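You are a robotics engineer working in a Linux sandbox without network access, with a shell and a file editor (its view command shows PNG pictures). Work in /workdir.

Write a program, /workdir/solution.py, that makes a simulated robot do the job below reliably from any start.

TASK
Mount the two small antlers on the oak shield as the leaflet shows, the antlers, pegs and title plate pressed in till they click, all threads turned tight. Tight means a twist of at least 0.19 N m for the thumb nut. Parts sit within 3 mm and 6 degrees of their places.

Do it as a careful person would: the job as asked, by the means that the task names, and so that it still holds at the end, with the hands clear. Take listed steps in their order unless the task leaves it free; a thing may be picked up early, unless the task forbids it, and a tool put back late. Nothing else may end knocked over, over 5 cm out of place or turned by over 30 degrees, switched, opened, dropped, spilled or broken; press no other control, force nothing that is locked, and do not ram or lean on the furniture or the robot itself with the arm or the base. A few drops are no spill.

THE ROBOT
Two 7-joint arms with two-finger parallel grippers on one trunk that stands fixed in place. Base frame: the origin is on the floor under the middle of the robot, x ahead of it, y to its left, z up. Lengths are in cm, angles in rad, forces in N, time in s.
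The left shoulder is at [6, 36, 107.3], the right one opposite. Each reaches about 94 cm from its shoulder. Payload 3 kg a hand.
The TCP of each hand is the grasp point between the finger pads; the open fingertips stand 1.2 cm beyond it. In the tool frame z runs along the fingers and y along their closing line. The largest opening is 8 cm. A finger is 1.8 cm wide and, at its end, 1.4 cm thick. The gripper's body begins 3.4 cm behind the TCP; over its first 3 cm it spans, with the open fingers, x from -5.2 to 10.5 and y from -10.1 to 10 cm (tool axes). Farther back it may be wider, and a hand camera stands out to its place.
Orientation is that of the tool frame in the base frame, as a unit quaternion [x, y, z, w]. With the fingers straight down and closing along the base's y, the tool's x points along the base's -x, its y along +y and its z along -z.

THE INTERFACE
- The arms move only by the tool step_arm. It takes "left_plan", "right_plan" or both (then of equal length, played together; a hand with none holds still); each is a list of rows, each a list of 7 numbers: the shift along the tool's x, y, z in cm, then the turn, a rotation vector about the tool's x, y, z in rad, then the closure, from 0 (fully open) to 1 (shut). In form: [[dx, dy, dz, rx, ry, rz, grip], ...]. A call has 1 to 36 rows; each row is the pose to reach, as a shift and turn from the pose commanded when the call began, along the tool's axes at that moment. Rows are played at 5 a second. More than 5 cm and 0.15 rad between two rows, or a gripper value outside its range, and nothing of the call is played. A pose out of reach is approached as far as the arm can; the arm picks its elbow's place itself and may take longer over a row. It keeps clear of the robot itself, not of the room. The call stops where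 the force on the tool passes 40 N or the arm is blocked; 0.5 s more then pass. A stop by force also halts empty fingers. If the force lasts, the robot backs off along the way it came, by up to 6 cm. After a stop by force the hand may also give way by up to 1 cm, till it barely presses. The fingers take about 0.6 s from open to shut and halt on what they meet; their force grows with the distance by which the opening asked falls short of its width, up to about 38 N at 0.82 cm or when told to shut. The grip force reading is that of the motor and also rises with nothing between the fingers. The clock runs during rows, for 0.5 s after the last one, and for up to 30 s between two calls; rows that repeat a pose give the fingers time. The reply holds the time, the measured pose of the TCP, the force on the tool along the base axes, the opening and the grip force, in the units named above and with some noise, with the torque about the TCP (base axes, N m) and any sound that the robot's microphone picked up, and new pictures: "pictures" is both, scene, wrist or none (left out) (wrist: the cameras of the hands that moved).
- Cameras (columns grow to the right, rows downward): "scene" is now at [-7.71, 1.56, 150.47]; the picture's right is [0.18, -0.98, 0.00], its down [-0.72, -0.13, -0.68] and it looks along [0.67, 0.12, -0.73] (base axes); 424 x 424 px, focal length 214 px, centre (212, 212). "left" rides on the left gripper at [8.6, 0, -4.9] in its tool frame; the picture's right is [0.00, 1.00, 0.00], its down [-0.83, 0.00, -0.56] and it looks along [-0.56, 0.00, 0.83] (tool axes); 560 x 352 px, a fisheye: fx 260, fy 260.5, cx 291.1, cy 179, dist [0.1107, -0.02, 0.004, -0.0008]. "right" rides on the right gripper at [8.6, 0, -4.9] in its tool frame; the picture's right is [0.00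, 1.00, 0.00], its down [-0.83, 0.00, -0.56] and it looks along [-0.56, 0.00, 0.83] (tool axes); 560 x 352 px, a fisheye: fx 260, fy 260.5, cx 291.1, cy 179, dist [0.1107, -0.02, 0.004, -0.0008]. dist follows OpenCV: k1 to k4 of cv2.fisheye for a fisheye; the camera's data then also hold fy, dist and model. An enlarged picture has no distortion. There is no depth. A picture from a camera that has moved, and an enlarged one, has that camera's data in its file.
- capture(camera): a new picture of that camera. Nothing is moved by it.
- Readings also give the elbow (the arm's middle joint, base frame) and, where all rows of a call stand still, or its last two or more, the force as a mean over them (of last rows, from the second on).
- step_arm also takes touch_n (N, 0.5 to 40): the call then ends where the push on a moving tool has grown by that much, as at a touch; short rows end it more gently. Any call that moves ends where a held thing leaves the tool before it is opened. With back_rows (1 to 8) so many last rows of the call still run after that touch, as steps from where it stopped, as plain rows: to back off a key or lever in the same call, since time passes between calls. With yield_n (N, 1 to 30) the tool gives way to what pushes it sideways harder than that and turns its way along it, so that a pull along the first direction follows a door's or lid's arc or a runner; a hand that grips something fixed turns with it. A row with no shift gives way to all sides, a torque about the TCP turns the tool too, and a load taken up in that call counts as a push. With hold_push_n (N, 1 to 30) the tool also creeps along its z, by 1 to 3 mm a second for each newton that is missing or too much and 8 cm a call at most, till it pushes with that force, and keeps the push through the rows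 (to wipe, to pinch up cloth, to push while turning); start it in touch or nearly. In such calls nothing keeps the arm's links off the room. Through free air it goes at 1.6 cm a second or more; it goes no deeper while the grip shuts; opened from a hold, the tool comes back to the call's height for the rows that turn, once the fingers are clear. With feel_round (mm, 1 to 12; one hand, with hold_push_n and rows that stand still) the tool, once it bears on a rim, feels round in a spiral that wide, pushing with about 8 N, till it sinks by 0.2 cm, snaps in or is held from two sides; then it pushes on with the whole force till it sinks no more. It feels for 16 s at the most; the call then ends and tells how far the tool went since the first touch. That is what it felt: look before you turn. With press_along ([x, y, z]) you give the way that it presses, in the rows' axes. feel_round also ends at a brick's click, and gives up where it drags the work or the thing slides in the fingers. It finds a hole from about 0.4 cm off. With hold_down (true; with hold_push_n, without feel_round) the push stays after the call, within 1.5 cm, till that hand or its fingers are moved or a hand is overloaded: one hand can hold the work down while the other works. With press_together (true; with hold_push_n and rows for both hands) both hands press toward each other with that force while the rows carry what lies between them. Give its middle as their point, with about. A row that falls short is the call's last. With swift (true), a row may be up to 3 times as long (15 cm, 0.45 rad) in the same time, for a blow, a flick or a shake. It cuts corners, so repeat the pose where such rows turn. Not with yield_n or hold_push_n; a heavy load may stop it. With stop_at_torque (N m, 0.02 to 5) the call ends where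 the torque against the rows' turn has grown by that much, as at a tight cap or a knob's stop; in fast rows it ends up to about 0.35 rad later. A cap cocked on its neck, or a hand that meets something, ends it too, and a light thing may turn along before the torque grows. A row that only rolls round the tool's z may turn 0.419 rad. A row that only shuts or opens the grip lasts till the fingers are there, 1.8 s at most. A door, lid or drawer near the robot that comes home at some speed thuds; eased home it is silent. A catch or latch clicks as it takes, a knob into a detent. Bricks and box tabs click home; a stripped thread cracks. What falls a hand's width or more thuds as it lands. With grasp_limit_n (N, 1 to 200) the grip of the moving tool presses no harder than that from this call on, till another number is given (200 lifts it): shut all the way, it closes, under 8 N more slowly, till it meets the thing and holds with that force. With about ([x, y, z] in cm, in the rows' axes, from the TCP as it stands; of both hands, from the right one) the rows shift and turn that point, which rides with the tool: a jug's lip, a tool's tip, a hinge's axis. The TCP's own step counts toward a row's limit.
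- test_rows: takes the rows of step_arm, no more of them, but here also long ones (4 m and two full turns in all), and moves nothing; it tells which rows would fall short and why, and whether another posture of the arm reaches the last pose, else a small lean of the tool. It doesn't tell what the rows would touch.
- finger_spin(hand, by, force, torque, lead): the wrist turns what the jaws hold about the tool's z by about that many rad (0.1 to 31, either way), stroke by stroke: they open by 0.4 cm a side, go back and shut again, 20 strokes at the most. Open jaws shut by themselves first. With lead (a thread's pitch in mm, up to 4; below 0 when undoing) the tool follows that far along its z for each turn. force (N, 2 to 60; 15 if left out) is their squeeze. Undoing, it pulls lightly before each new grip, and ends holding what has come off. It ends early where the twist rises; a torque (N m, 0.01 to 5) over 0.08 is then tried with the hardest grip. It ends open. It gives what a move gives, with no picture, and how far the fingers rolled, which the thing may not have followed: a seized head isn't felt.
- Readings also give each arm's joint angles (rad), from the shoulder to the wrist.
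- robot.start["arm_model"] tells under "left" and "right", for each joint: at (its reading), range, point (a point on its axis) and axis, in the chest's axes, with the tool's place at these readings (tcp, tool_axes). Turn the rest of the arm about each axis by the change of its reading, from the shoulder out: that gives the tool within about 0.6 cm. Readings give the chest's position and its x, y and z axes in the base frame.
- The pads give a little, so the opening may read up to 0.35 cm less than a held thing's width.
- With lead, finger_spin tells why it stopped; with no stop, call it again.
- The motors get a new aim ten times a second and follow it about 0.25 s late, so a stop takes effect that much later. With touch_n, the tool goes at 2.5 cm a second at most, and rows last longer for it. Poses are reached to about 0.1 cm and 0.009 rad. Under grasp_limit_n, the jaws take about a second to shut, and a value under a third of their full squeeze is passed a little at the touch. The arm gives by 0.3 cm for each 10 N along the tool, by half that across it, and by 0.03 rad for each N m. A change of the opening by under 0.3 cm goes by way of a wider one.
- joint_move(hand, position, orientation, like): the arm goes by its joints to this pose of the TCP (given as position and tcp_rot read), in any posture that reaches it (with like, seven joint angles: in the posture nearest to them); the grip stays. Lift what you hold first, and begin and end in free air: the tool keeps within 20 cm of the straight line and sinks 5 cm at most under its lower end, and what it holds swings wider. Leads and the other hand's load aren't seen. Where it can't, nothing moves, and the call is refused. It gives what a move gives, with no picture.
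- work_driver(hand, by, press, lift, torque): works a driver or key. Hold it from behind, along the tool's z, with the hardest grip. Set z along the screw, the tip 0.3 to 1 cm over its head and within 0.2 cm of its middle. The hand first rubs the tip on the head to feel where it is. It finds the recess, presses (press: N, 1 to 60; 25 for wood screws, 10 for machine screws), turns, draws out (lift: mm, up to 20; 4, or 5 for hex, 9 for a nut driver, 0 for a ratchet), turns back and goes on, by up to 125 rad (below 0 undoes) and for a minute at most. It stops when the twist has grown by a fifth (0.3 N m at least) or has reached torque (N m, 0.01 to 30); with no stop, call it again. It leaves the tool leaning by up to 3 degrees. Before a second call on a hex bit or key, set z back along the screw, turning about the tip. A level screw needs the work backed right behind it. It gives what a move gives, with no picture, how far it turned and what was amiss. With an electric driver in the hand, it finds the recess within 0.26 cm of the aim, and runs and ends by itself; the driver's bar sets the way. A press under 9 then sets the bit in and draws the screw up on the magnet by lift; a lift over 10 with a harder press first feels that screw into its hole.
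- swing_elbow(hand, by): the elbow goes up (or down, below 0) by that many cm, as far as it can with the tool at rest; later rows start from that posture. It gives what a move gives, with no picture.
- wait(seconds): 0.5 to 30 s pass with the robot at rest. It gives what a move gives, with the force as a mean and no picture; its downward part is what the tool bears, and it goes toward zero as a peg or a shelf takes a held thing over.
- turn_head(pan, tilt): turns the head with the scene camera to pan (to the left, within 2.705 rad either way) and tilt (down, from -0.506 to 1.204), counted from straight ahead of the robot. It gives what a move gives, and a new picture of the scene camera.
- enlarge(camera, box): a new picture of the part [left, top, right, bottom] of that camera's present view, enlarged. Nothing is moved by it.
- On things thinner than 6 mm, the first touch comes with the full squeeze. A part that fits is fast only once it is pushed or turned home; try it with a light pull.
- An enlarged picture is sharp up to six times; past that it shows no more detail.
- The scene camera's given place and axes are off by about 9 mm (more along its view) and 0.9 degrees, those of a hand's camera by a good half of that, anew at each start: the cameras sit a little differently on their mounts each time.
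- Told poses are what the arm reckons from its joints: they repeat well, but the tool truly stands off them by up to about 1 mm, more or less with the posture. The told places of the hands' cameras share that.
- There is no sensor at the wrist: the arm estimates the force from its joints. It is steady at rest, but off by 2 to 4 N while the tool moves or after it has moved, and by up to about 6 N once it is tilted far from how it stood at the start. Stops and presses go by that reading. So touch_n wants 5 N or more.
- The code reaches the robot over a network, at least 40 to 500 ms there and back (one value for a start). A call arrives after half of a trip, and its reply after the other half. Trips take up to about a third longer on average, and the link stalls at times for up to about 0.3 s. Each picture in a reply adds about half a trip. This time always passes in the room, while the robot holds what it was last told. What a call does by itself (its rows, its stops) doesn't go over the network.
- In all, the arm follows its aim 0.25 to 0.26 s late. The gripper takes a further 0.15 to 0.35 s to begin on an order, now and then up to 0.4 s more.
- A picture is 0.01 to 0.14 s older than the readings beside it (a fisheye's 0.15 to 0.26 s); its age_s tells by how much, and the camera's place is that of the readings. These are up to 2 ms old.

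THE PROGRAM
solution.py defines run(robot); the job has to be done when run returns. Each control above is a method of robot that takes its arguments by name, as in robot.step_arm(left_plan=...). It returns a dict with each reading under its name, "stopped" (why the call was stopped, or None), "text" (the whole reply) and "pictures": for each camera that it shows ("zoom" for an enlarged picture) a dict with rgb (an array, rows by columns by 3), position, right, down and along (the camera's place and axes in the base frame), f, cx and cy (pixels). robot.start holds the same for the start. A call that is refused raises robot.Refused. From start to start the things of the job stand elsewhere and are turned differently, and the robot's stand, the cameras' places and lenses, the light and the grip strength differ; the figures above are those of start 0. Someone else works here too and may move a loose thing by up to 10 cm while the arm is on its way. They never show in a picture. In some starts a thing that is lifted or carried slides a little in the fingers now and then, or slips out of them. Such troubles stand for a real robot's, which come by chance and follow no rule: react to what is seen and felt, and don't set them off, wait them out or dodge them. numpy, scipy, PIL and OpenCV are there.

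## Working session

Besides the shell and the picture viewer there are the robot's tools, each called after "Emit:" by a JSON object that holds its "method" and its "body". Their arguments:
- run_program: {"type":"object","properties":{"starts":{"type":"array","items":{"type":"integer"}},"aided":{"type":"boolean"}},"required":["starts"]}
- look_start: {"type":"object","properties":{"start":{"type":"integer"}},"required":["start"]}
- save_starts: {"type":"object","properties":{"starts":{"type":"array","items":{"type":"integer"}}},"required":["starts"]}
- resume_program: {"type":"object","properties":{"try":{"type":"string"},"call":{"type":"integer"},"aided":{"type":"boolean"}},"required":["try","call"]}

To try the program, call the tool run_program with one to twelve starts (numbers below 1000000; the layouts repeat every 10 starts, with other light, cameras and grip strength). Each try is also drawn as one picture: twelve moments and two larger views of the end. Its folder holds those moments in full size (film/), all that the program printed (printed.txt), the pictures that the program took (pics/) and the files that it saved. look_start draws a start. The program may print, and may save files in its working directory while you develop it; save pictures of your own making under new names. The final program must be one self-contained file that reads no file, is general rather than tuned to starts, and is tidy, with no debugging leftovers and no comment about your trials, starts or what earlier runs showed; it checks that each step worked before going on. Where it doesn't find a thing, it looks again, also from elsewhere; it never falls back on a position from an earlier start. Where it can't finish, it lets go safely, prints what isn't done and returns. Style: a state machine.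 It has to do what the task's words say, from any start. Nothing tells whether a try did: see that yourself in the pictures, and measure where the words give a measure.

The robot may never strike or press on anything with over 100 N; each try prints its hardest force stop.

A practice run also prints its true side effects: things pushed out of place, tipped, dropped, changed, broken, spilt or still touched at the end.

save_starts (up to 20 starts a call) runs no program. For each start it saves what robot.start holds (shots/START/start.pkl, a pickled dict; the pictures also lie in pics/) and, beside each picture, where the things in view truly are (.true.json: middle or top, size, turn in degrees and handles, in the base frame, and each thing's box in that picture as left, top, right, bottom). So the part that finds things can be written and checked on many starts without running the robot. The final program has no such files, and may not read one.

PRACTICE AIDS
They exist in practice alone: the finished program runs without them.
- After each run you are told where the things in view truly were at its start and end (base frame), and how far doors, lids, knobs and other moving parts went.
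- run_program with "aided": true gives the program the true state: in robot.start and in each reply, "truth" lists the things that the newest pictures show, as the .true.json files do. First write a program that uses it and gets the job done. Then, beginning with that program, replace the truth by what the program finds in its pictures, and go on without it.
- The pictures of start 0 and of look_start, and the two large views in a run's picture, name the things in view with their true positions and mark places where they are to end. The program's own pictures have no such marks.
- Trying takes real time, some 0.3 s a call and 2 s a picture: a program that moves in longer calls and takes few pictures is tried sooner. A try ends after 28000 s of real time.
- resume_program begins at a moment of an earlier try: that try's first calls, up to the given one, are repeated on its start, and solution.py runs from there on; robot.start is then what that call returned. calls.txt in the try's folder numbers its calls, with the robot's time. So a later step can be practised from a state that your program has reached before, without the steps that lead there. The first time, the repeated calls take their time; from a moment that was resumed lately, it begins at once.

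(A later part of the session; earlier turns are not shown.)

```bash
cd /workdir/dev; cat s4_arm.py s6_bench.py
```

```text
# ---------------------------------------------------------------- arms

def hand_pose(p, yaw, lean=(0.0, 0.0, 0.0)):
    """The tool pointing down with its camera behind it, seen along yaw, then turned by lean."""
    return frame(p, rot(*lean) @ rot(z=yaw) @ DOWN)


class Arm:
    """One arm with its gripper and camera."""

    def __init__(self, robot, side, reply):
        self.robot, self.side = robot, side
        self.sign = 1 if side == 'left' else -1
        self.shoulder = np.array(reply['chest position']) + [6.0, 36.0 * self.sign, 0.0]
        self.camera = Camera()
        self.grip = 0.0
        self.load = None            # the thing that it holds
        self.grasp = None           # the tool's pose in the frame of that thing
        self.clicked = False        # whether a catch was heard to take, and not to give since
        self.read(reply)

    @property
    def pose(self):
        return shifted(self.told, self.camera.rise * UP)

    def read(self, reply):
        side = self.side
        if side + '_position' in reply:
            self.told = frame(reply[side + '_position'], Rotation.from_quat(reply[side + '_tcp_rot']).as_matrix())
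            self.width = reply[side + '_width']
            self.wound = self.sign * (reply[side + '_joint angles'][6] + np.pi / 4)
        for sound in re.findall(r'\b(snap|click|pop)\b', ' '.join(re.findall('heard:.*', reply['text']))):
            self.clicked = sound != 'pop'
        if self.load:
            self.load.pose = self.pose @ inv(self.grasp)
            if 'left the tool' in reply['text']:
                self.load = None
        return reply

    def hold(self, thing, T):
        """Notes that the thing, which stands at T, is in the hand."""
        self.load, self.grasp, thing.pose = thing, inv(T) @ self.pose, T

    def bearing(self, p, z):
        """The yaw at which a hand at p that points along z has its wrist in the middle of its range."""
        angle = np.arctan2(p[..., 1] - self.shoulder[1], p[..., 0] - self.shoulder[0])
        return angle - self.sign * np.pi / 4 + z[..., 0] * np.sin(angle) - z[..., 1] * np.cos(angle)

    def roll(self, T):
        x, z = T[..., :3, 0], T[..., :3, 2]
        back = x - (z - UP) * x[..., 2:] / np.minimum(z[..., 2:] - 1, -1e-6)
        return wrap(np.arctan2(-back[..., 1], -back[..., 0]) - self.bearing(T[..., :3, 3], z))

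    def wrist(self, T):
        """The middle of the wrist for tool poses, and the axis that it bends about."""
        z = T[..., :3, 2]
        flange = T[..., :3, 3] - 20.7 * z
        axis = unit(np.cross(z, self.shoulder - flange))
        return flange + 8.8 * np.cross(axis, z), axis

    def strain(self, T, most=0.95):
        """How awkward tool poses are: infinite where they are out of reach or lean by more than most."""
        lean = np.arccos(np.clip(-T[..., 2, 2], -1, 1))
        roll = np.abs(self.roll(T)) + 0.7 * np.maximum(lean - 0.8, 0)
        stretch = norm(self.wrist(T)[0] - self.shoulder, axis=-1)
        cost = (2.5 * lean ** 2 + np.interp(stretch, [68.5, 71.0, 71.65], [0, 0.7, 5])
                + np.interp(roll, [0, 2.4, 2.7, 3.08], [0, 0.1, 0.5, 4]))
        return np.where((lean < most) & (roll < 3.08) & (stretch < 71.65), cost, np.inf)

    def way(self, poses, pace):
        """Poses on the way through the given ones, each of which is repeated, with the wrist kept in its range."""
        way, roll = [self.pose], self.wound
        for B in poses:
            A = way[-1]
            lean_a, lean_b = (rotvec(swing(-UP, T[:3, 2])) for T in (A, B))
            start = roll + wrap(self.roll(A) - roll)
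            shift, turn = gap(A, B)
            roll = start + wrap(self.roll(B) - start) if turn < 0.4 else self.roll(B)
            n = int(max(shift / pace, 1.1 * max(turn, abs(roll - start)) / 0.14)) + 1
            while True:
                leg = [A]
                for t in np.arange(1, n + 1) / n:
                    p, lean = A[:3, 3] + t * (B[:3, 3] - A[:3, 3]), lean_a + t * (lean_b - lean_a)
                    leg.append(hand_pose(p, start + t * (roll - start) + self.bearing(p, -rot(*lean)[:, 2]), lean))
                if max(gap(a, b)[1] for a, b in zip(leg, leg[1:])) < 0.14:
                    break
                n += 1 + n // 8
            way += leg[1:] + [B]
        return way[1:]

    def rows(self, way):
        steps = [inv(self.pose) @ T for T in way]
        return [[*map(float, S[:3, 3]), *map(float, rotvec(S[:3, :3])), float(self.grip)] for S in steps]

    def play(self, rows, **options):
        return self.read(self.robot.step_arm(**{self.side + '_plan': rows}, **options))

    def go(self, *poses, pace=4.0, **options):
        """Moves through the poses, by pace cm a row."""
        way = self.way(poses, pace)
        while True:
            n = 1
            while n < min(36, len(way)) and gap(self.pose, way[n])[1] < 2.4:
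                n += 1
            now, way = way[:n], way[n:]
            reply = self.play(self.rows(now), **options)
            if reply['stopped'] or not way:
                return reply

    def settle(self, T):
        """Moves to a pose nearby and takes out what the arm falls short."""
        reply = self.go(T, pace=2.0)
        shift, turn = gap(self.pose, T)
        if not reply['stopped'] and (shift > 0.025 or turn > 0.004):
            reply = self.go(T)
        return reply

    def aim_jaws(self, width):
        """Sets the opening for the moves to come."""
        self.grip = float(np.clip(1 - width / 8.0, 0, 1))

    def jaws(self, width, force=200.0):
        self.aim_jaws(width)
        return self.play(self.rows([self.pose] * 2), grasp_limit_n=force)

    def feel(self, force, width):
        """Pushes straight down and feels round for a hole, in a spiral of that many mm."""
        down = [float(v) for v in -self.pose[2, :3]]
        return self.play(self.rows([self.pose] * 3), hold_push_n=force, feel_round=width, press_along=down)

    def push(self, force, sway=0.0):
        """Pushes straight down for a moment, while the hand goes once round a circle of the radius sway."""
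        down = [float(v) for v in -self.pose[2, :3]]
        way = [shifted(self.pose, step) for step in level(circle(sway, n=6), 0)] + [self.pose] * 2
        return self.play(self.rows(way), hold_push_n=force, press_along=down)

    def spin(self, by, force, torque):
        """Screws in what is between the fingers, and tells whether the twist rose to that torque."""
        reply = self.read(self.robot.finger_spin(hand=self.side, by=by, force=force, torque=torque, lead=1.0))
        self.aim_jaws(self.width)
        return 'rose to the torque' in reply['text']

    def look(self):
        load = [(self.load.shape, inv(self.grasp))] if self.load else []
        reply = self.read(self.robot.capture(camera=self.side))
        return View(reply['pictures'][self.side], self.camera, self.width, load)


# ---------------------------------------------------------------- the bench

KIT = ['shield', 'board', 'block', 'forked antler', 'three-point antler', 'pad', 'cover', 'tray', 'plate',
       'collar', 'collar', 'nut', 'nut', 'washer', 'washer', 'peg', 'peg', 'peg']     # large things first
GOOD = 0.62         # the share of a thing's edges that must agree with a picture


class Trouble(Exception):
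    """A step did not go as it should."""


class Thing:
    def __init__(self, kind):
        self.kind, self.shape = kind, SHAPES[kind]
        self.pose = None            # where it was last seen
        self.known = False          # whether it is taken to be there still
        self.seat = None            # its pose on the shield, once it is mounted
        self.legible = 0.0          # how many good views say that it is not half a turn round from its pose

    @property
    def middle(self):
        return apply(self.pose, self.shape.middle)

    def read(self, view):
        """Turns its pose half round if its face says so, and tells whether it did."""
        if self.kind not in READERS or unit(view.pose[:3, 3] - self.middle) @ self.pose[:3, 2] < 0.5:
            return False
        self.legible += READERS[self.kind](view, self.pose)
        if self.legible >= 0:
            return False
        self.pose, self.legible = self.pose @ flat(0, 0, 0, np.pi), -self.legible
        return True


class Bench:
    """The arms, and what is known of the things on the table."""

    def __init__(self, robot):
        self.arms = [Arm(robot, side, robot.start) for side in ('left', 'right')]
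        self.things = [Thing(kind) for kind in KIT]
        self.shield, self.board = self.things[:2]
        self.table = AREA

    def covers(self, *but):
        but = [*but, *(arm.load for arm in self.arms)]
        return [(thing.shape, thing.pose) for thing in self.things if thing.known and thing not in but]

    def room(self, *but, floor=0.0):
        return Room(self.covers(*but), self.table[1, 0], floor)

    def airspace(self):
        """The room for long moves, which stay over anything that may have been put in the way unseen."""
        return self.room(floor=6.0 if self.shield.known else 15.0)

    def mounted(self):
        return [thing for thing in self.things if thing.seat is not None]

    def loose(self):
        return [thing for thing in self.things if thing.seat is None and thing.kind in PARTS]

    def put(self, thing, T):
        sunk = TABLE - np.percentile(apply(T, thing.shape.body)[:, 2], 3)
        thing.pose, thing.known = shifted(T, max(sunk, 0) * UP), True
        for part in self.mounted() if thing is self.shield else ():
            part.pose = T @ part.seat

    # moving

    def lifts(self, arm, room, hands):
        """How far the hand with its load has to rise from each of some poses to be well clear."""
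        lifts = room.hand_lifts(arm, hands, np.full(len(hands), min(arm.width, 8.0)), 3.0, (1.6,))[0]
        if arm.load:
            held = apply(inv(arm.grasp), arm.load.shape.body)
            lifts = np.maximum(lifts, room.lift(np.array([apply(T, held) for T in hands]), 2.0))
        return lifts + 1.5

    def travel(self, arm, goal):
        """Brings the hand over all that stands in the way to the pose goal, with the other hand out of the way."""
        for other in self.arms:
            if other is not arm:
                self.park(other)
        self.cruise(arm, goal)

    def cruise(self, arm, goal):
        way = np.array([arm.pose] + arm.way([goal], 2.0))
        lifts = self.lifts(arm, self.airspace() if norm((goal - arm.pose)[:2, 3]) > 4 else self.room(), way)
        height = (way[:, 2, 3] + lifts).max()
        corners = [shifted(T, max(height - T[2, 3], 0) * UP) for T in (arm.pose, goal)] if lifts.max() > 0 else []
        stops = [T for T, end in zip(corners, (arm.pose, goal)) if gap(T, end)[0] > 0.1]
        stopped = arm.go(*stops, goal, pace=3.0 if arm.load else 4.5)['stopped']
        if stopped:
            raise Trouble(stopped)
        if gap(arm.pose, goal)[0] > 0.3 or gap(arm.pose, goal)[1] > 0.03:
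            arm.settle(goal)

    def park(self, arm):
        home = hand_pose(arm.shoulder + [36.0, 0.0, -4.0], 0.0)
        if gap(arm.pose, home)[0] > 3:
            self.cruise(arm, home)

    def peer(self, arm, point, distance, yaw, lean=0.0):
        """A picture of the point from that far off, the hand turned to yaw and leaning as much as its reach asks."""
        side, room = np.cross(unit((point - arm.shoulder) * [1, 1, 0]), UP), self.airspace()
        for turn, more in product((0.0, 0.4, -0.4), (0.0, 0.15, 0.3, 0.45, 0.6)):
            T = hand_pose((0, 0, 0), yaw + turn, min(lean + more, 0.7) * side)
            T = shifted(T, point - apply(T @ MOUNT, [0, 0, distance]))
            T = shifted(T, max(self.lifts(arm, room, T[None]).item(), 0) * UP)
            if arm.strain(T) < 2.5:
                if not arm.load:
                    arm.aim_jaws(8.0)
                self.travel(arm, T)
                return [arm.look()]
        return []

    def circle_round(self, arm, point, distance, turns):
        """Pictures of a point from several sides, each taken when it is asked for."""
        for turn in turns:
            yield from self.peer(arm, point, distance, arm.bearing(point, -UP) + turn)

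    # seeing

    def match(self, thing, T, views, span, sigma, step=0.2, pivot=None):
        riders = self.mounted() if thing is self.shield else []
        covers = self.covers(thing, *riders)
        covers += [finger for arm in self.arms if arm.load is thing for finger in fingers(arm.pose, arm.width)]
        return fit(thing.shape, T, views, span, sigma, pivot, covers, step, [(part.shape, part.seat) for part in riders])

    def locate(self, thing, view):
        """Measures anew where a thing lies that is about where it was; tells whether the view shows it."""
        shield = thing is self.shield
        turn = 0.0 if not thing.shape.turns and tilt_of(thing.pose) < 0.3 else 0.05 + 0.3 / thing.shape.radius
        tilt = 0.004 if shield else 0.04 if 'antler' in thing.kind else 0.015
        sigma = [0.5, 0.5, 0.04, tilt, tilt, turn]
        best = self.match(thing, thing.pose, [view], [0.3, 0.3, 0, 0, 0, 0.2 * turn], sigma)
        if best.match < 0.7:
            wide = self.match(thing, thing.pose, [view], [1.6, 1.6, 0, 0, 0, 1.5 * turn], sigma)
            best = wide if wide.match > best.match + 0.05 else best
        if best.match < (0.48 if shield else GOOD) or best.seen < 0.2:
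            return False
        self.put(thing, lying(best.pose, TABLE) if shield else best.pose)
        return True

    def find(self, thing, scan, anyhow=False):
        """Looks for a thing in a scan, lying as usual or anyhow; tells whether it is there."""
        shape, shield = thing.shape, thing is self.shield
        covers = self.covers(thing, *(self.mounted() if shield else ()))
        reach, turn = 2.4 if shield else 0.8, 0.12 * (shape.turns > 0 or anyhow)
        if thing.kind == 'tray':
            guesses = [(0.5, flat(*sheet.pose[:2, 3], TABLE, yaw_of(sheet.pose)) @ flat(0, y, 0))
                       for sheet in self.things if sheet.kind in ('pad', 'cover') and sheet.known for y in (-4.5, 4.5)]
        else:
            guesses = scan.guesses(shape, covers, shape.ups if anyhow else shape.ups[:1],
                                   (0, 1.6) if thing.kind in ('pad', 'cover') else (0,), 8 if anyhow else 4)
        if shield:
            guesses += [(score, shifted(thing.pose, apply(T, shape.middle) - thing.middle)) for score, T in guesses[:3]]
        found = []
        for score, T in guesses:
            points = apply(T, spread(shape.body, 20))
            views = sorted(scan.views, key=lambda view: -view.shows(points, covers).mean() * view.scale(T[:3, 3]))[:4]
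            best = self.match(thing, T, views, [reach, reach, 0, 0, 0, turn], [1, 1, 0.05, 0.01, 0.01, 0.2], 0.25)
            if thing.kind in PARTS and (anyhow or thing.kind == 'plate' or 'antler' in thing.kind):
                free = self.match(thing, best.pose, views, [0.6, 0.6, 0.9, 0, 0, 0], [1, 1, 0.6, 0.1, 0.1, 0.2], 0.25)
                if anyhow and free.match < 0.85:
                    free = self.match(thing, free.pose, views, [0.3, 0.3, 0.3, 0.3, 0.3, 0], [1, 1, 1, 0.3, 0.3, 0.3], 0.25)
                best = free if free.match > best.match + 0.03 else best
            if best.match > (0.48 if shield else GOOD) and best.seen > 0.3:
                found.append((score + best.match, best.pose, views))
        if found:
            _, T, views = max(found, key=lambda entry: entry[0])
            self.put(thing, T if thing.kind in PARTS else lying(T, TABLE))
            thing.legible = 0.0
            for view in views:
                thing.read(view)
        return bool(found)

    def sweep(self, arm, turn=0.0):
        """Pictures of the arm's side of the table: a row from the near edge, then a row from farther out."""
        ys = arm.shoulder[1] + np.array([-22.0, 0.0, 22.0] if arm.sign > 0 else [40.0, 18.0])
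        spots = [((71.0, y, TABLE), 36.0, turn, 0.0) for y in ys]
        spots += [((77.0, y, TABLE), 34.0, turn + np.pi, 0.5) for y in ys[::-1]]
        return [view for point, *rest in spots for view in self.peer(arm, np.array(point), *rest)]

    def sight(self, thing, views):
        """Finds a large flat thing in the view that shows it best; views disagree till their camera is checked."""
        fits = [self.match(thing, T, [view], [1.0, 1.0, 1.2, 0, 0, 0.1], [1, 1, 1, 0.02, 0.02, 0.2], 0.3)
                for view in views for _, T in Scan([view], AREA).guesses(thing.shape, (), [UP], (0,), 3)]
        fits = [f for f in fits if f.seen > 0.6 and f.match > GOOD]
        if not fits:
            raise Trouble(f'no {thing.kind} is to be seen')
        self.put(thing, lying(max(fits, key=lambda f: f.match + 0.3 * f.seen).pose, TABLE))

    def adjust(self, arm, thing, views):
        """Finds how the arm's camera sits by looking at a flat thing from all round; gives the new views."""
        close = list(self.circle_round(arm, thing.middle, 20.0, (-2.3, -0.8, 0.7, 2.2)))
        for reach, lift in ((3.0, 2.0), (1.0, 0.5), (0.3, 0.0), (0.0, 0.0)):
            fits = [self.match(thing, thing.pose, [view], [reach, reach, lift, 0, 0, 0.015 * reach],
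                               [1, 1, 1, 0.02, 0.02, 0.05], 0.3) for view in views + close]
            fits = [f for f in fits if f.seen > 0.5 and f.match > 0.5]
            if len(fits) < 4:
                raise Trouble(f'the {thing.kind} shows too badly to check the camera by')
            thing.pose = calibrate(arm.camera, [f.sights[0] for f in fits], thing.pose, not lift)
        if np.median([gap(f.pose, thing.pose)[0] for f in fits[-3:]]) > 0.2:
            raise Trouble(f'the pictures of the {thing.kind} disagree')
        return close

    def survey(self, turn):
        """Sets up both cameras and finds all that can be seen."""
        views = []
        for thing in self.things:
            thing.known = False
        for arm, mark in zip(self.arms, (self.shield, self.board)):
            own = self.sweep(arm, turn)
            learn_table(arm.camera, own)
            self.sight(mark, own)
            views += own + self.adjust(arm, mark, own)
        self.table = Scan(views, AREA).table()
        scan = Scan(views, self.table + [[-1], [1]])
        for thing in self.things[2:]:
            self.find(thing, scan)

    def nearest_arm(self, point):
        return min(self.arms, key=lambda arm: norm(arm.shoulder - point) - 8 * arm.sign)

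    def search(self, thing):
        """Looks for a missing thing: round where it was last seen, then all over the table, twice."""
        thing.known, bounds = False, self.table + [[-1], [1]]
        if thing.pose is not None:
            point = np.r_[np.clip(thing.middle[:2], *(self.table + [[4], [-4]])), TABLE + 1]
            views = list(self.circle_round(self.nearest_arm(point), point, 25.0, (2.0, 0.0, -2.0)))
            if views and self.find(thing, Scan(views, np.clip(point[:2] + [[-24], [24]], *bounds)), True):
                return True
        for turn in (0.0, 1.3):
            if self.find(thing, Scan([view for arm in self.arms for view in self.sweep(arm, turn)], bounds), True):
                return True
        return False

    def study(self, thing):
        """Looks at a part from several sides till it is clear which way round it lies, if that matters and shows."""
        if thing.kind in READERS and tilt_of(thing.pose) < 1.0:
            views = self.circle_round(self.nearest_arm(thing.middle), thing.middle, 19.0, (0.0, 1.4, -1.4, 2.5, -2.5))
            while thing.legible < 3.0 and (view := next(views, None)):
                if self.locate(thing, view):
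                    thing.read(view)

    def recheck(self, view, near):
        """Marks as missing the loose things beside the thing near that the view should show but does not."""
        for thing in self.loose():
            if thing.known and thing is not near and norm(thing.middle - near.middle) < 12 + thing.shape.radius:
                still = self.match(thing, thing.pose, [view], [0.4, 0.4, 0, 0, 0, 0], [0.5, 0.5, 0.1, 0.02, 0.02, 0.05])
                thing.known = still.match > 0.35 or still.seen < 0.85
```

```bash
cd /workdir/dev; cat s5_plan.py
```

```text
# ---------------------------------------------------------------- grasps and room

FINGER_BOXES = np.array([((-0.9, 0.0, -0.6), (0.9, 1.4, 1.2)), ((-1.05, 0.6, -1.3), (1.05, 2.0, -0.6)),
                         ((-1.05, 1.1, -3.4), (1.05, 2.6, -1.3))])
BODY_BOXES = np.array([((-2.0, -10.1, -4.2), (2.0, 10.1, -3.4)), ((-2.8, -10.1, -10.5), (2.8, 10.1, -4.2)),
                       ((-5.2, -1.8, -11.0), (-2.8, 1.8, -4.2)), ((2.8, -2.0, -11.0), (7.5, 2.0, -5.5)),
                       ((7.5, -1.5, -11.0), (11.0, 1.5, -4.4)), ((-4.4, -4.4, -21.0), (4.4, 4.4, -11.0))])
SPARE = 1.1         # how much wider than a thing the fingers open round it


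def skin(boxes, step):
    """Points on the front faces and on the upright sides of boxes."""
    points = []
    for low, high in boxes:
        counts = np.ceil((high - low) / [step, step, 2 * step]).astype(int) + 1
        p = np.stack(np.meshgrid(*map(np.linspace, low, high, counts)), -1).reshape(-1, 3)
        points.append(p[(p[:, :2] == low[:2]).any(1) | (p == high).any(1)])
    return np.vstack(points)


FINGER_SKIN, BODY_SKIN = skin(FINGER_BOXES, 0.75), skin(BODY_BOXES, 2.0)
WRIST_SKIN = np.vstack([level(circle(5.4, n=16)[1:8], z) for z in np.linspace(-8, 8, 7)])


def finger_skin(widths, spare):
    """Points on both fingers for each of the widths, the fingers being anywhere up to spare wider."""
    opening = widths[:, None] + np.minimum(spare, 8 - widths)[:, None] * (FINGER_SKIN[:, 1] > 0.7)
    finger = FINGER_SKIN + opening[..., None] * [0, 0.5, 0]
    return np.concatenate([finger, finger * [1, -1, 1]], 1)


def hands_clear(first, second):
    """Whether two hands, each a grasp and its width, can both come, open and go without touching each other."""
    def distance(points, boxes):
        return norm(np.maximum(np.maximum(boxes[:, :1] - points, points - boxes[:, 1:]), 0), axis=2).min()

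    for back, ((A, a), (B, b)) in product((0.0, 1.5, 3.5, 6.0), ((first, second), (second, first))):
        T = inv(A) @ backed(B, back)
        tips, body = apply(T, finger_skin(np.array([b]), SPARE)[0]), apply(T, BODY_SKIN)
        folded = np.c_[tips[:, 0], np.abs(tips[:, 1]) - a / 2, tips[:, 2]]
        if (distance(folded, FINGER_BOXES + [[0, 0, 0], [0, SPARE / 2, 0]]) < 0.35
                or distance(tips, BODY_BOXES) < 1.0 or distance(body, BODY_BOXES) < 2.5):
            return False
    return True


class Grasps:
    """Tool poses in a thing's frame, each with the width between the fingers and a cost."""

    def __init__(self, poses, widths, costs):
        self.poses, self.widths, self.costs = np.array(poses), np.array(widths), np.array(costs, float)

    def best(self, count, costs, more=0.0):
        """Those with the least sum of costs and more, if that is finite; costs become theirs."""
        order = np.argsort(costs + more, kind='stable')
        order = order[np.isfinite(costs + more)[order]][:count]
        return Grasps(self.poses[order], self.widths[order], costs[order])


def pinches(shape, places):
    """All ways to pinch a shape at places of (middle, closing line, width, depths along the fingers, cost)."""
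    turns, rows = np.array([rot(y=a) @ rot(z=b) for a in np.radians(np.arange(0, 360, 5)) for b in (0, np.pi)]), []
    for middle, line, width, depths, cost in places:
        R = swing(np.array([0.0, 1.0, 0.0]), unit(line)) @ DOWN @ turns
        x, y, z = np.moveaxis((shape.body - middle) @ R, -1, 0)
        inside = [(np.abs(x) < high[0] + 0.1) & (np.abs(y) > width / 2 + low[1] + 0.35)
                  & (np.abs(y) < width / 2 + high[1] + 0.7) for low, high in FINGER_BOXES]
        inside += [(x > low[0] - 0.5) & (x < high[0] + 0.5) & (np.abs(y) < high[1] + 0.6) for low, high in BODY_BOXES]
        fronts = np.r_[FINGER_BOXES[:, 1, 2], BODY_BOXES[:, 1, 2] + 0.4]
        least = np.max([front - np.where(mask, z, np.inf).min(1) for mask, front in zip(inside, fronts)], 0)
        rows += [(frame(middle - depth * turn[:, 2], turn), width, cost + 0.8 * (depth - depths[0]))
                 for depth in depths for turn in R[least <= depth]]
    return Grasps(*zip(*rows))


def round_beam(side, stations, depths):
    """Places round an antler's beam, at stations of (number of the knot, cost)."""
    spline = CubicSpline(np.arange(len(BEAM)), np.array(BEAM) * [side, 1, 1, 1])
    return [(spline(s)[:3], swing(UP, unit(spline(s, 1)[:3])) @ line, 2 * spline(s)[3], depths, cost)
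            for s, cost in stations for line in level(circle(1, n=36)[:18], 0)]


class Part:
    """How a kind of part is held and mounted."""

    def __init__(self, seats, squeeze, entry, drop, ending, places, top=None, handles=None):
        self.seats = [flat(x, y, FACE + z) for x, y, z in seats]
        self.squeeze = squeeze      # the fingers' force
        self.entry = entry          # its height over its seat when it begins to go on or in
        self.drop = drop            # the greatest height over its seat at which it may be let go
        self.ending = ending        # 'rest', 'screw' or 'click'
        self.places = places        # where it is pinched to be mounted
        self.handles = handles or places    # where it is pinched to be moved about
        self.top = top              # where fingers press on it: their height and their opening


def across(height, width, depths, line=(0, 1, 0), cost=0.0):
    return [(height * UP, np.array(line, float), width, depths, cost)]


def on_mount(offsets, z):
    return [(x, STUDS[0][1], z) for x, _ in offsets]


def antler(side, boss):
    places = round_beam(side, ((1.3, 0.0), (1.5, 0.1), (1.75, 0.3), (2.0, 0.8), (2.4, 2.0)), (0.0, 0.3, 0.55))
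    handles = round_beam(side, ((1.5, 0.3), (2.0, 0.2), (2.5, 0.2), (3.0, 0.4), (3.5, 1.0), (5.0, 6.0)), (0.1, 0.4, 0.65))
    handles += [place for line in ((1, 0, 0), (0, 1, 0)) for place in across(-1.1, 2 * TENON[0], (0.2, 0.5), line)]
    return Part(on_mount([boss], 4.05), 200, TENON[1], 0.0, 'click', places, handles=handles)


PARTS = {       # in the leaflet's order
    'pad': Part(on_mount([(0, 0)], 0.0), 12, 5.0, 0.5, 'rest', across(0.25, 6.0, (0.55, 0.8, 1.05)), (0.5, 0.0)),
    'block': Part(on_mount([(0, 0)], 0.5), 35, 4.5, 0.3, 'rest',
                  across(1.2, 5.0, (0.45, 0.85, 1.25))
                  + [((x, 0, 1.2), (0, 1, 0), 5.0, (0.45, 0.85), 4.0) for x in (-3.0, 3.0)], (2.4, 0.0),
                  [((x, 0, 1.2), line, width, (0.0, 0.45, 0.85, 1.25), 0.4 * abs(x)) for x in (-4.6, 0, 4.6)
                   for line, width in (((0, 1, 0), 5.0), (UP, 2.4))]),
    'cover': Part(on_mount([(0, 0)], 2.9), 12, 2.1, 0.35, 'rest', across(0.2, 5.0, (0.65, 0.9, 1.1)), (0.4, 0.0)),
    'washer': Part(on_mount(STUDS, 3.3), 15, 1.7, 0.7, 'rest', across(0.2, 2.5, (0.55, 0.8, 1.1)), (0.4, 1.0)),
    'nut': Part(on_mount(STUDS, 3.7 + THREAD), 20, 0.7, 0.1, 'screw', across(1.15, 2.4, (0.45, 0.7, 0.95))),
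    'collar': Part(on_mount(BOSSES, 3.3), 20, 0.75, 0.35, 'rest', across(0.3, 3.5, (0.65, 1.0)), (0.6, 2.5)),
    'plate': Part([(0, 0, -1.2)], 30, 1.2, 0.7, 'click',
                  across(1.45, 7.2, (0.7, 1.05), (1, 0, 0)) + across(1.45, 2.4, (0.45, 0.7, 1.05))
                  + [((x, 0, 1.45), (0, 1, 0), 2.4, (0.7, 1.05), 1.2) for x in (-2.2, 2.2)], (1.7, 0.0)),
    'peg': Part([(x, y, -1.2) for x, y in PEG_HOLES], 200, 1.2, 0.0, 'click', across(5.0, 2.35, (0.1, 0.4, 0.8))
                + across(3.2, 1.3, (0.0, 0.4, 0.7), cost=4.0), (5.8, 0.0)),
    'forked antler': antler(-1, BOSSES[0]),
    'three-point antler': antler(1, BOSSES[1]),
}


@lru_cache(None)
def grasps_of(kind, mounting):
    return pinches(SHAPES[kind], PARTS[kind].places if mounting else PARTS[kind].handles)


class Room:
    """A map of how high things stand over the table, the leaflet's stand at its back included."""
    LOW, HIGH, STEP = np.array([30.0, -60.0]), np.array([125.0, 100.0]), 0.2

    def __init__(self, covers, back, floor=0.0):
        xy = grid(self.LOW, self.HIGH, self.STEP)
        self.maps = {0: (TABLE + np.clip(2.7 * (xy[..., 0] - back), floor, 45)).astype(np.float32)}
        for shape, T in covers:
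            body = apply(T, shape.body)
            (a, b), (c, d) = self.cells(body.min(0) - 0.5), self.cells(body.max(0) + 0.5)
            patch = self.maps[0][a:c, b:d]
            patch[:] = np.maximum(patch, shape.heights(T, xy[a:c, b:d].reshape(-1, 2))[1].reshape(patch.shape))

    def cells(self, points):
        return np.rint((np.clip(points[..., :2], self.LOW, self.HIGH - 0.5) - self.LOW) / self.STEP).astype(np.int32)

    def lift(self, points, margin):
        """How far rows of points have to rise to be over all that stands within margin of them."""
        if margin not in self.maps:
            size = 2 * int(round(margin / self.STEP)) + 1
            self.maps[margin] = cv2.dilate(self.maps[0], cv2.getStructuringElement(cv2.MORPH_ELLIPSE, (size, size)))
        cells = self.cells(points)
        return (self.maps[margin][cells[..., 0], cells[..., 1]] - points[..., 2]).max(-1)

    def hand_lifts(self, arm, hands, widths, spare, margins):
        """The same for a hand in each pose and for each margin, its fingers anywhere up to spare wider."""
        turned, at = hands[:, :3, :3].transpose(0, 2, 1), hands[:, None, :3, 3]
        tips = finger_skin(widths, spare) @ turned + at
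        middle, axis = arm.wrist(hands)
        wrist = WRIST_SKIN @ np.stack([unit(np.cross(axis, UP)), np.cross(axis, unit(np.cross(axis, UP))), axis], 1)
        body = np.concatenate([BODY_SKIN @ turned + at, wrist + middle[:, None]], 1)
        return np.array([np.maximum(self.lift(tips, m) + 0.04, self.lift(body, m + 0.6) + m + 0.1) for m in margins])


BARE = Room([], np.inf)


class Options:
    """What it costs an arm to hold a thing in each of some poses by each of some grasps."""

    def __init__(self, arm, room, poses, grasps, spare=SPARE, drop=0.0):
        self.arm, self.poses, self.grasps = arm, poses, grasps
        self.hands = np.array(poses)[:, None] @ grasps.poses
        self.costs, self.lifts = arm.strain(self.hands), np.zeros(self.hands.shape[:2])
        ok = np.isfinite(self.costs)
        if ok.any():
            lifts = room.hand_lifts(arm, self.hands[ok], grasps.widths[np.nonzero(ok)[1]], spare, (0.2, 0.6, 1.2))
            lifts = np.maximum(lifts, 0)
            costs = np.where(lifts <= drop, lifts + [[1.5], [0.3], [0.0]], np.inf)
            self.costs[ok] += costs.min(0)
            self.lifts[ok] = np.take_along_axis(lifts, costs.argmin(0)[None], 0)[0]

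    def onward(self, count):
        """The cheapest grasps, with the cost of this stage added to theirs."""
        return self.grasps.best(count, self.grasps.costs + self.costs.min(0))

    def best(self):
        """The least cost, with the indices of its pose and its grasp."""
        total = self.costs + self.grasps.costs
        if not total.size:
            return np.inf, 0, 0
        i, k = np.unravel_index(np.argmin(total), total.shape)
        return total[i, k], i, k


# ---------------------------------------------------------------- plans

NEAR = 78.6         # an upright tool works well up to this far from its shoulder
RELAY = 1.5         # the cost of setting a thing down and picking it up again
HANDOVER = 6.0      # the cost of passing it from hand to hand


class Plan:
    """An arm takes a thing by a grasp and brings it to its seat, or else to the pose spot.

    There it sets it down, or holds it out for the other arm, which goes on by the plan then.
    """

    def __init__(self, cost, arm, grasp, width, spot=None, then=None):
        self.cost, self.arm, self.grasp, self.width, self.spot, self.then = cost, arm, grasp, width, spot, then


def holdable(shape, T):
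    """The poses from which a shape's grasps are counted: a round one can be taken from any side."""
    return [T] if shape.turns else shape.alike(T)


def seatings(kind, T):
    """The poses in which a part is rightly in the seat T."""
    return [T] if kind in READERS else SHAPES[kind].alike(T)


def cheapest(plans):
    return min((plan for plan in plans if plan and np.isfinite(plan.cost)), key=lambda plan: plan.cost, default=None)


def first_holds(arms, room, kind, T, mounting):
    """For each arm that can pick up the part at T, the grasps by which it can."""
    poses, grasps = holdable(SHAPES[kind], T), grasps_of(kind, mounting)
    return usable((arm, Options(arm, room, poses, grasps).onward(1500)) for arm in arms)


def usable(holds):
    return [(arm, grasps) for arm, grasps in holds if len(grasps.costs)]


def resting_ups(shape):
    """The directions that can point up when a thing is laid down from a grasp."""
    mirrored = [np.array(up) * [-1, 1, 1] for up in shape.ups if up[0] and not shape.turns]
    return [np.array(up, float) for up in shape.ups + mirrored]


def table_costs(arm, shape, up, grasps):
    """What each grasp costs on a thing that lies handy on a bare table, with its direction up on top."""
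    poses = [flat(*(arm.shoulder[:2] + [58, 0]), TABLE, yaw) @ shape.resting(up) for yaw in (0, np.pi)]
    return Options(arm, BARE, poses, grasps).costs.min(0)


def plan_direct(picks, room, kind, seat):
    plans = []
    for arm, grasps in picks:
        cost, _, k = Options(arm, room, seatings(kind, seat), grasps, 0.7, PARTS[kind].drop).best()
        if np.isfinite(cost):
            plans.append(Plan(cost, arm, grasps.poses[k], grasps.widths[k]))
    return cheapest(plans)


def free_spots(room, table, shape, up, arms, start):
    """Lists of poses in which a shape can lie free on the table, each at one place, the handiest first."""
    rest = shape.resting(up)
    rest = shifted(rest, -apply(rest, [0, 0, 0]) * [1, 1, 0])
    foot = spread(apply(rest, shape.body), 150) * [1, 1, 0]
    xy = grid(table[0] + 4, table[1] - 4, 2.5).reshape(-1, 2)
    cost = 0.02 * norm(xy - start[:2, 3], axis=1)
    cost += sum(0.2 * np.maximum(norm(xy - arm.shoulder[:2], axis=1) - NEAR + 3, 0) for arm in arms)
    cost += 0.6 * (room.lift(level(xy, TABLE)[:, None], 4.0) > 0.1)
    for x, y in xy[np.argsort(cost)]:
        poses = [flat(x, y, TABLE, yaw) for yaw in np.arange(24) * np.pi / 12]
        feet = np.array([apply(T, foot) for T in poses])
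        inside = ((feet[..., :2] > table[0] + 2) & (feet[..., :2] < table[1] - 2)).all((1, 2))
        poses = [T @ rest for T, free in zip(poses, inside & (room.lift(feet, 1.6) < 0.1)) if free]
        if poses:
            yield poses


def plan_relay(picks, room, table, kind, T, up, goals=()):
    """The best way to set a thing down with its direction up on top, to be picked up again as one of the goals asks."""
    def fitting(holds):
        return usable((arm, grasps.best(50, grasps.costs, table_costs(arm, shape, up, grasps))) for arm, grasps in holds)

    shape, plans = SHAPES[kind], []
    spun = not shape.turns and not up[0]
    for (arm, grasps), (taker, onward) in product(fitting(picks), fitting(goals) if goals else [(None, None)]):
        found = len(plans)
        for poses in islice(free_spots(room, table, shape, up, {arm, taker or arm}, T), 120):
            put = Options(arm, room, poses, grasps, 0.7, 0.15)
            if taker and np.isfinite(put.best()[0]):
                then = (Options(taker, room, poses, onward).costs + onward.costs).min(1, keepdims=True)
                put.costs += then.min() if spun else then
            cost, i, k = put.best()
            if np.isfinite(cost):
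                cost += RELAY + 0.02 * gap(T, poses[i])[0] + (not np.allclose(up, shape.ups[0]))
                plans.append(Plan(cost, arm, grasps.poses[k], grasps.widths[k], poses[i]))
                if len(plans) == found + 12:
                    break
    return cheapest(plans)


def plan_down(picks, room, table, kind, T):
    """The best way to set a thing down anywhere and anyhow."""
    return cheapest(plan_relay(picks, room, table, kind, T, up) for up in resting_ups(SHAPES[kind]))


def meeting(room, table, shape, givers, takers):
    """The cost of the best pose over the table in which two hands, each an arm, grasp and width, hold a thing."""
    (giver, first, _), (taker, second, _) = givers, takers
    middle = (first[:3, 3] + second[:3, 3]) / 2
    level_ = frame(R=swing(unit(first[:3, 2] - second[:3, 2]), np.array([0.0, taker.sign, 0.0]))) @ flat(*-middle)
    turns = np.array([twist([0, 0, 0, dip, 0, yaw]) @ twist([0, 0, 0, 0, roll, 0]) @ level_ for dip in (0, 0.3, -0.3)
                      for yaw in (0, 0.4, -0.4) for roll in np.arange(24) * np.pi / 12])
    places = np.array([flat(table[0, 0] + x, y, TABLE + 8) for x in (10, 15) for y in (-8, 0, 8)])
    poses = (places[:, None] @ turns).reshape(-1, 4, 4)
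    costs = giver.strain(poses @ first, 1.7) + taker.strain(poses @ second, 1.7)
    best = np.argsort(costs)[:40]
    poses, costs = poses[best], costs[best]
    lifts = [room.lift(np.array([apply(T, shape.body) for T in poses]), 2.0)]
    lifts += [room.hand_lifts(arm, poses @ backed(grasp, back), np.full(len(poses), width), 3.0, (1.6,))[0]
              for arm, grasp, width in (givers, takers) for back in (0.0, 12.0)]
    lifts = np.max(lifts, 0) + 1.8
    k = np.argmin(costs + 0.25 * lifts)
    return costs[k] + 0.25 * lifts[k], shifted(poses[k], lifts[k] * UP)


def pairings(shape, holds, onward):
    """Pairs of grasps by which two hands can hold a shape at once, the best first.

    Gives the cost, the index of the one among holds, and the other with its width.
    """
    holds_, onward = holds.poses[:600], onward.best(300, onward.costs)
    turns = np.array([np.eye(4)] if shape.turns else shape.alike(np.eye(4))[::2])
    seconds = (turns[:, None] @ onward.poses).reshape(-1, 4, 4)
    index = np.tile(np.arange(len(onward.costs)), len(turns))
    facing = np.interp(holds_[:, :3, 2] @ seconds[:, :3, 2].T, [-0.6, -0.2, 0.2, 0.5], [0, 0.5, 4, 99])
    costs = holds.costs[:600, None] + onward.costs[index] + facing + HANDOVER
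    order = np.argsort(costs, None)[:np.count_nonzero(costs < 50)]
    for i, k in zip(*np.unravel_index(np.r_[order[:300], order[np.sort(spread(np.arange(300, len(order)), 2500))]], costs.shape)):
        second = seconds[k], onward.widths[index[k]]
        if hands_clear((holds.poses[i], holds.widths[i]), second):
            yield costs[i, k], i, second


def plan_handover(picks, room, table, kind, goals):
    """The best way for one hand to take a thing and hand it to the other as one of the goals asks."""
    shape, plans = SHAPES[kind], []
    for (giver, holds), (taker, onward) in product(picks, goals):
        for cost, i, second in islice(pairings(shape, holds, onward), 12 * (giver is not taker)):
            first = holds.poses[i], holds.widths[i]
            more, spot = meeting(room, table, shape, (giver, *first), (taker, *second))
            plans.append(Plan(cost + 0.15 * more, giver, *first, spot, Plan(0.0, taker, *second)))
    return cheapest(plans)


def step_back(arms, kind, goals):
    """For each arm, the grasps from which a relay or a handover leads to one of the goals."""
    shape, handles, earlier = SHAPES[kind], grasps_of(kind, False), []
    ups = resting_ups(shape)
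    rests = [min((table_costs(arm, shape, up, onward) + onward.costs).min() for arm, onward in goals) for up in ups]
    for arm in arms:
        lying_costs = [table_costs(arm, shape, up, handles) for up in ups]
        costs = handles.costs + RELAY + np.min([put + rest for put, rest in zip(lying_costs, rests)], 0)
        for more, onward in product([0.0, *lying_costs], [onward for taker, onward in goals if taker is not arm]):
            order = np.argsort(handles.costs + more, kind='stable')
            for cost, i, _ in islice(pairings(shape, handles.best(600, handles.costs, more), onward), 60):
                costs[order[i]] = min(costs[order[i]], cost)
        earlier.append((arm, handles.best(len(costs), costs)))
    return usable(earlier)


def plan_part(arms, room, table, kind, T, seat, held=None):
    """How to bring the part at T to its seat, or a step nearer to it; None if no arm can."""
    if held:
        picks, places = [held], grasps_of(kind, True).poses[:, :3, 3]
        best = plan_direct(picks, room, kind, seat) if norm(places - held[1].poses[0, :3, 3], axis=1).min() < 0.8 else None
    else:
        picks = first_holds(arms, room, kind, T, False)
        best = plan_direct(first_holds(arms, room, kind, T, True), room, kind, seat)
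    goals = usable((arm, Options(arm, room, seatings(kind, seat), grasps_of(kind, True), 0.7, PARTS[kind].drop).onward(300))
                   for arm in arms)
    goals = sorted(goals, key=lambda goal: goal[1].costs[0])[:1]
    for steps, enough in enumerate((5.0, 12.0, 20.0)):
        if best and (best.cost < enough or held) or not picks:
            break
        goals = step_back(arms, kind, goals) if steps and goals else goals
        for up in resting_ups(SHAPES[kind]) if goals else ():
            if not best or best.cost > 4.5:
                best = cheapest([best, plan_relay(picks, room, table, kind, T, up, goals)])
        if not best or best.cost > HANDOVER + 3:
            best = cheapest([best, plan_handover(picks, room, table, kind, goals)])
        if held and not best and not steps:
            best = plan_relay(picks, room, table, kind, T, resting_ups(SHAPES[kind])[0])
    return best


def overreach(arm, shield):
    """How much farther than is good the studs stand from the arm's shoulder."""
    return np.maximum(norm(apply(shield, level(STUDS, 0))[:, :2] - arm.shoulder[:2], axis=1) - NEAR, 0)


def plan_draw(arm, shield, fixed, loose):
    """The stud to draw the shield nearer by, the way to draw it, and the poses that the shield passes."""
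    foot, options = SHAPES['shield'].body * [1, 1, 0], []
    for stud in level(STUDS, 6.3):
        toward = unit((arm.shoulder - apply(shield, stud)) * [1, 1, 0])
        for step in (0.5 * rot(z=angle) @ toward for angle in np.linspace(-0.8, 0.8, 9)):
            way, blocked = [shield], False
            for n in range(1, 25):
                at = apply(way[-1], stud)
                r = (at - apply(way[-1], [0, 1.2, 0]))[:2]
                turn = (r[0] * step[1] - r[1] * step[0]) / (55 + r @ r)
                way.append(flat(*(at + step), turn) @ flat(*-at) @ way[-1])
                if fixed.lift(apply(way[-1], foot), 0.6) > 0.1:
                    break
                blocked |= loose.lift(apply(way[-1], foot), 1.0) > 0.1
                shift, turn = gap(shield, way[-1])
                cost = overreach(arm, way[-1]).sum() + 0.1 * shift + 0.5 * turn + 0.02 * n + 0.7 * blocked
                options.append((cost, stud, n * step, list(way)))
    if not options:
        raise Trouble('the shield is hemmed in')
    return min(options, key=lambda option: option[0])[1:]
```

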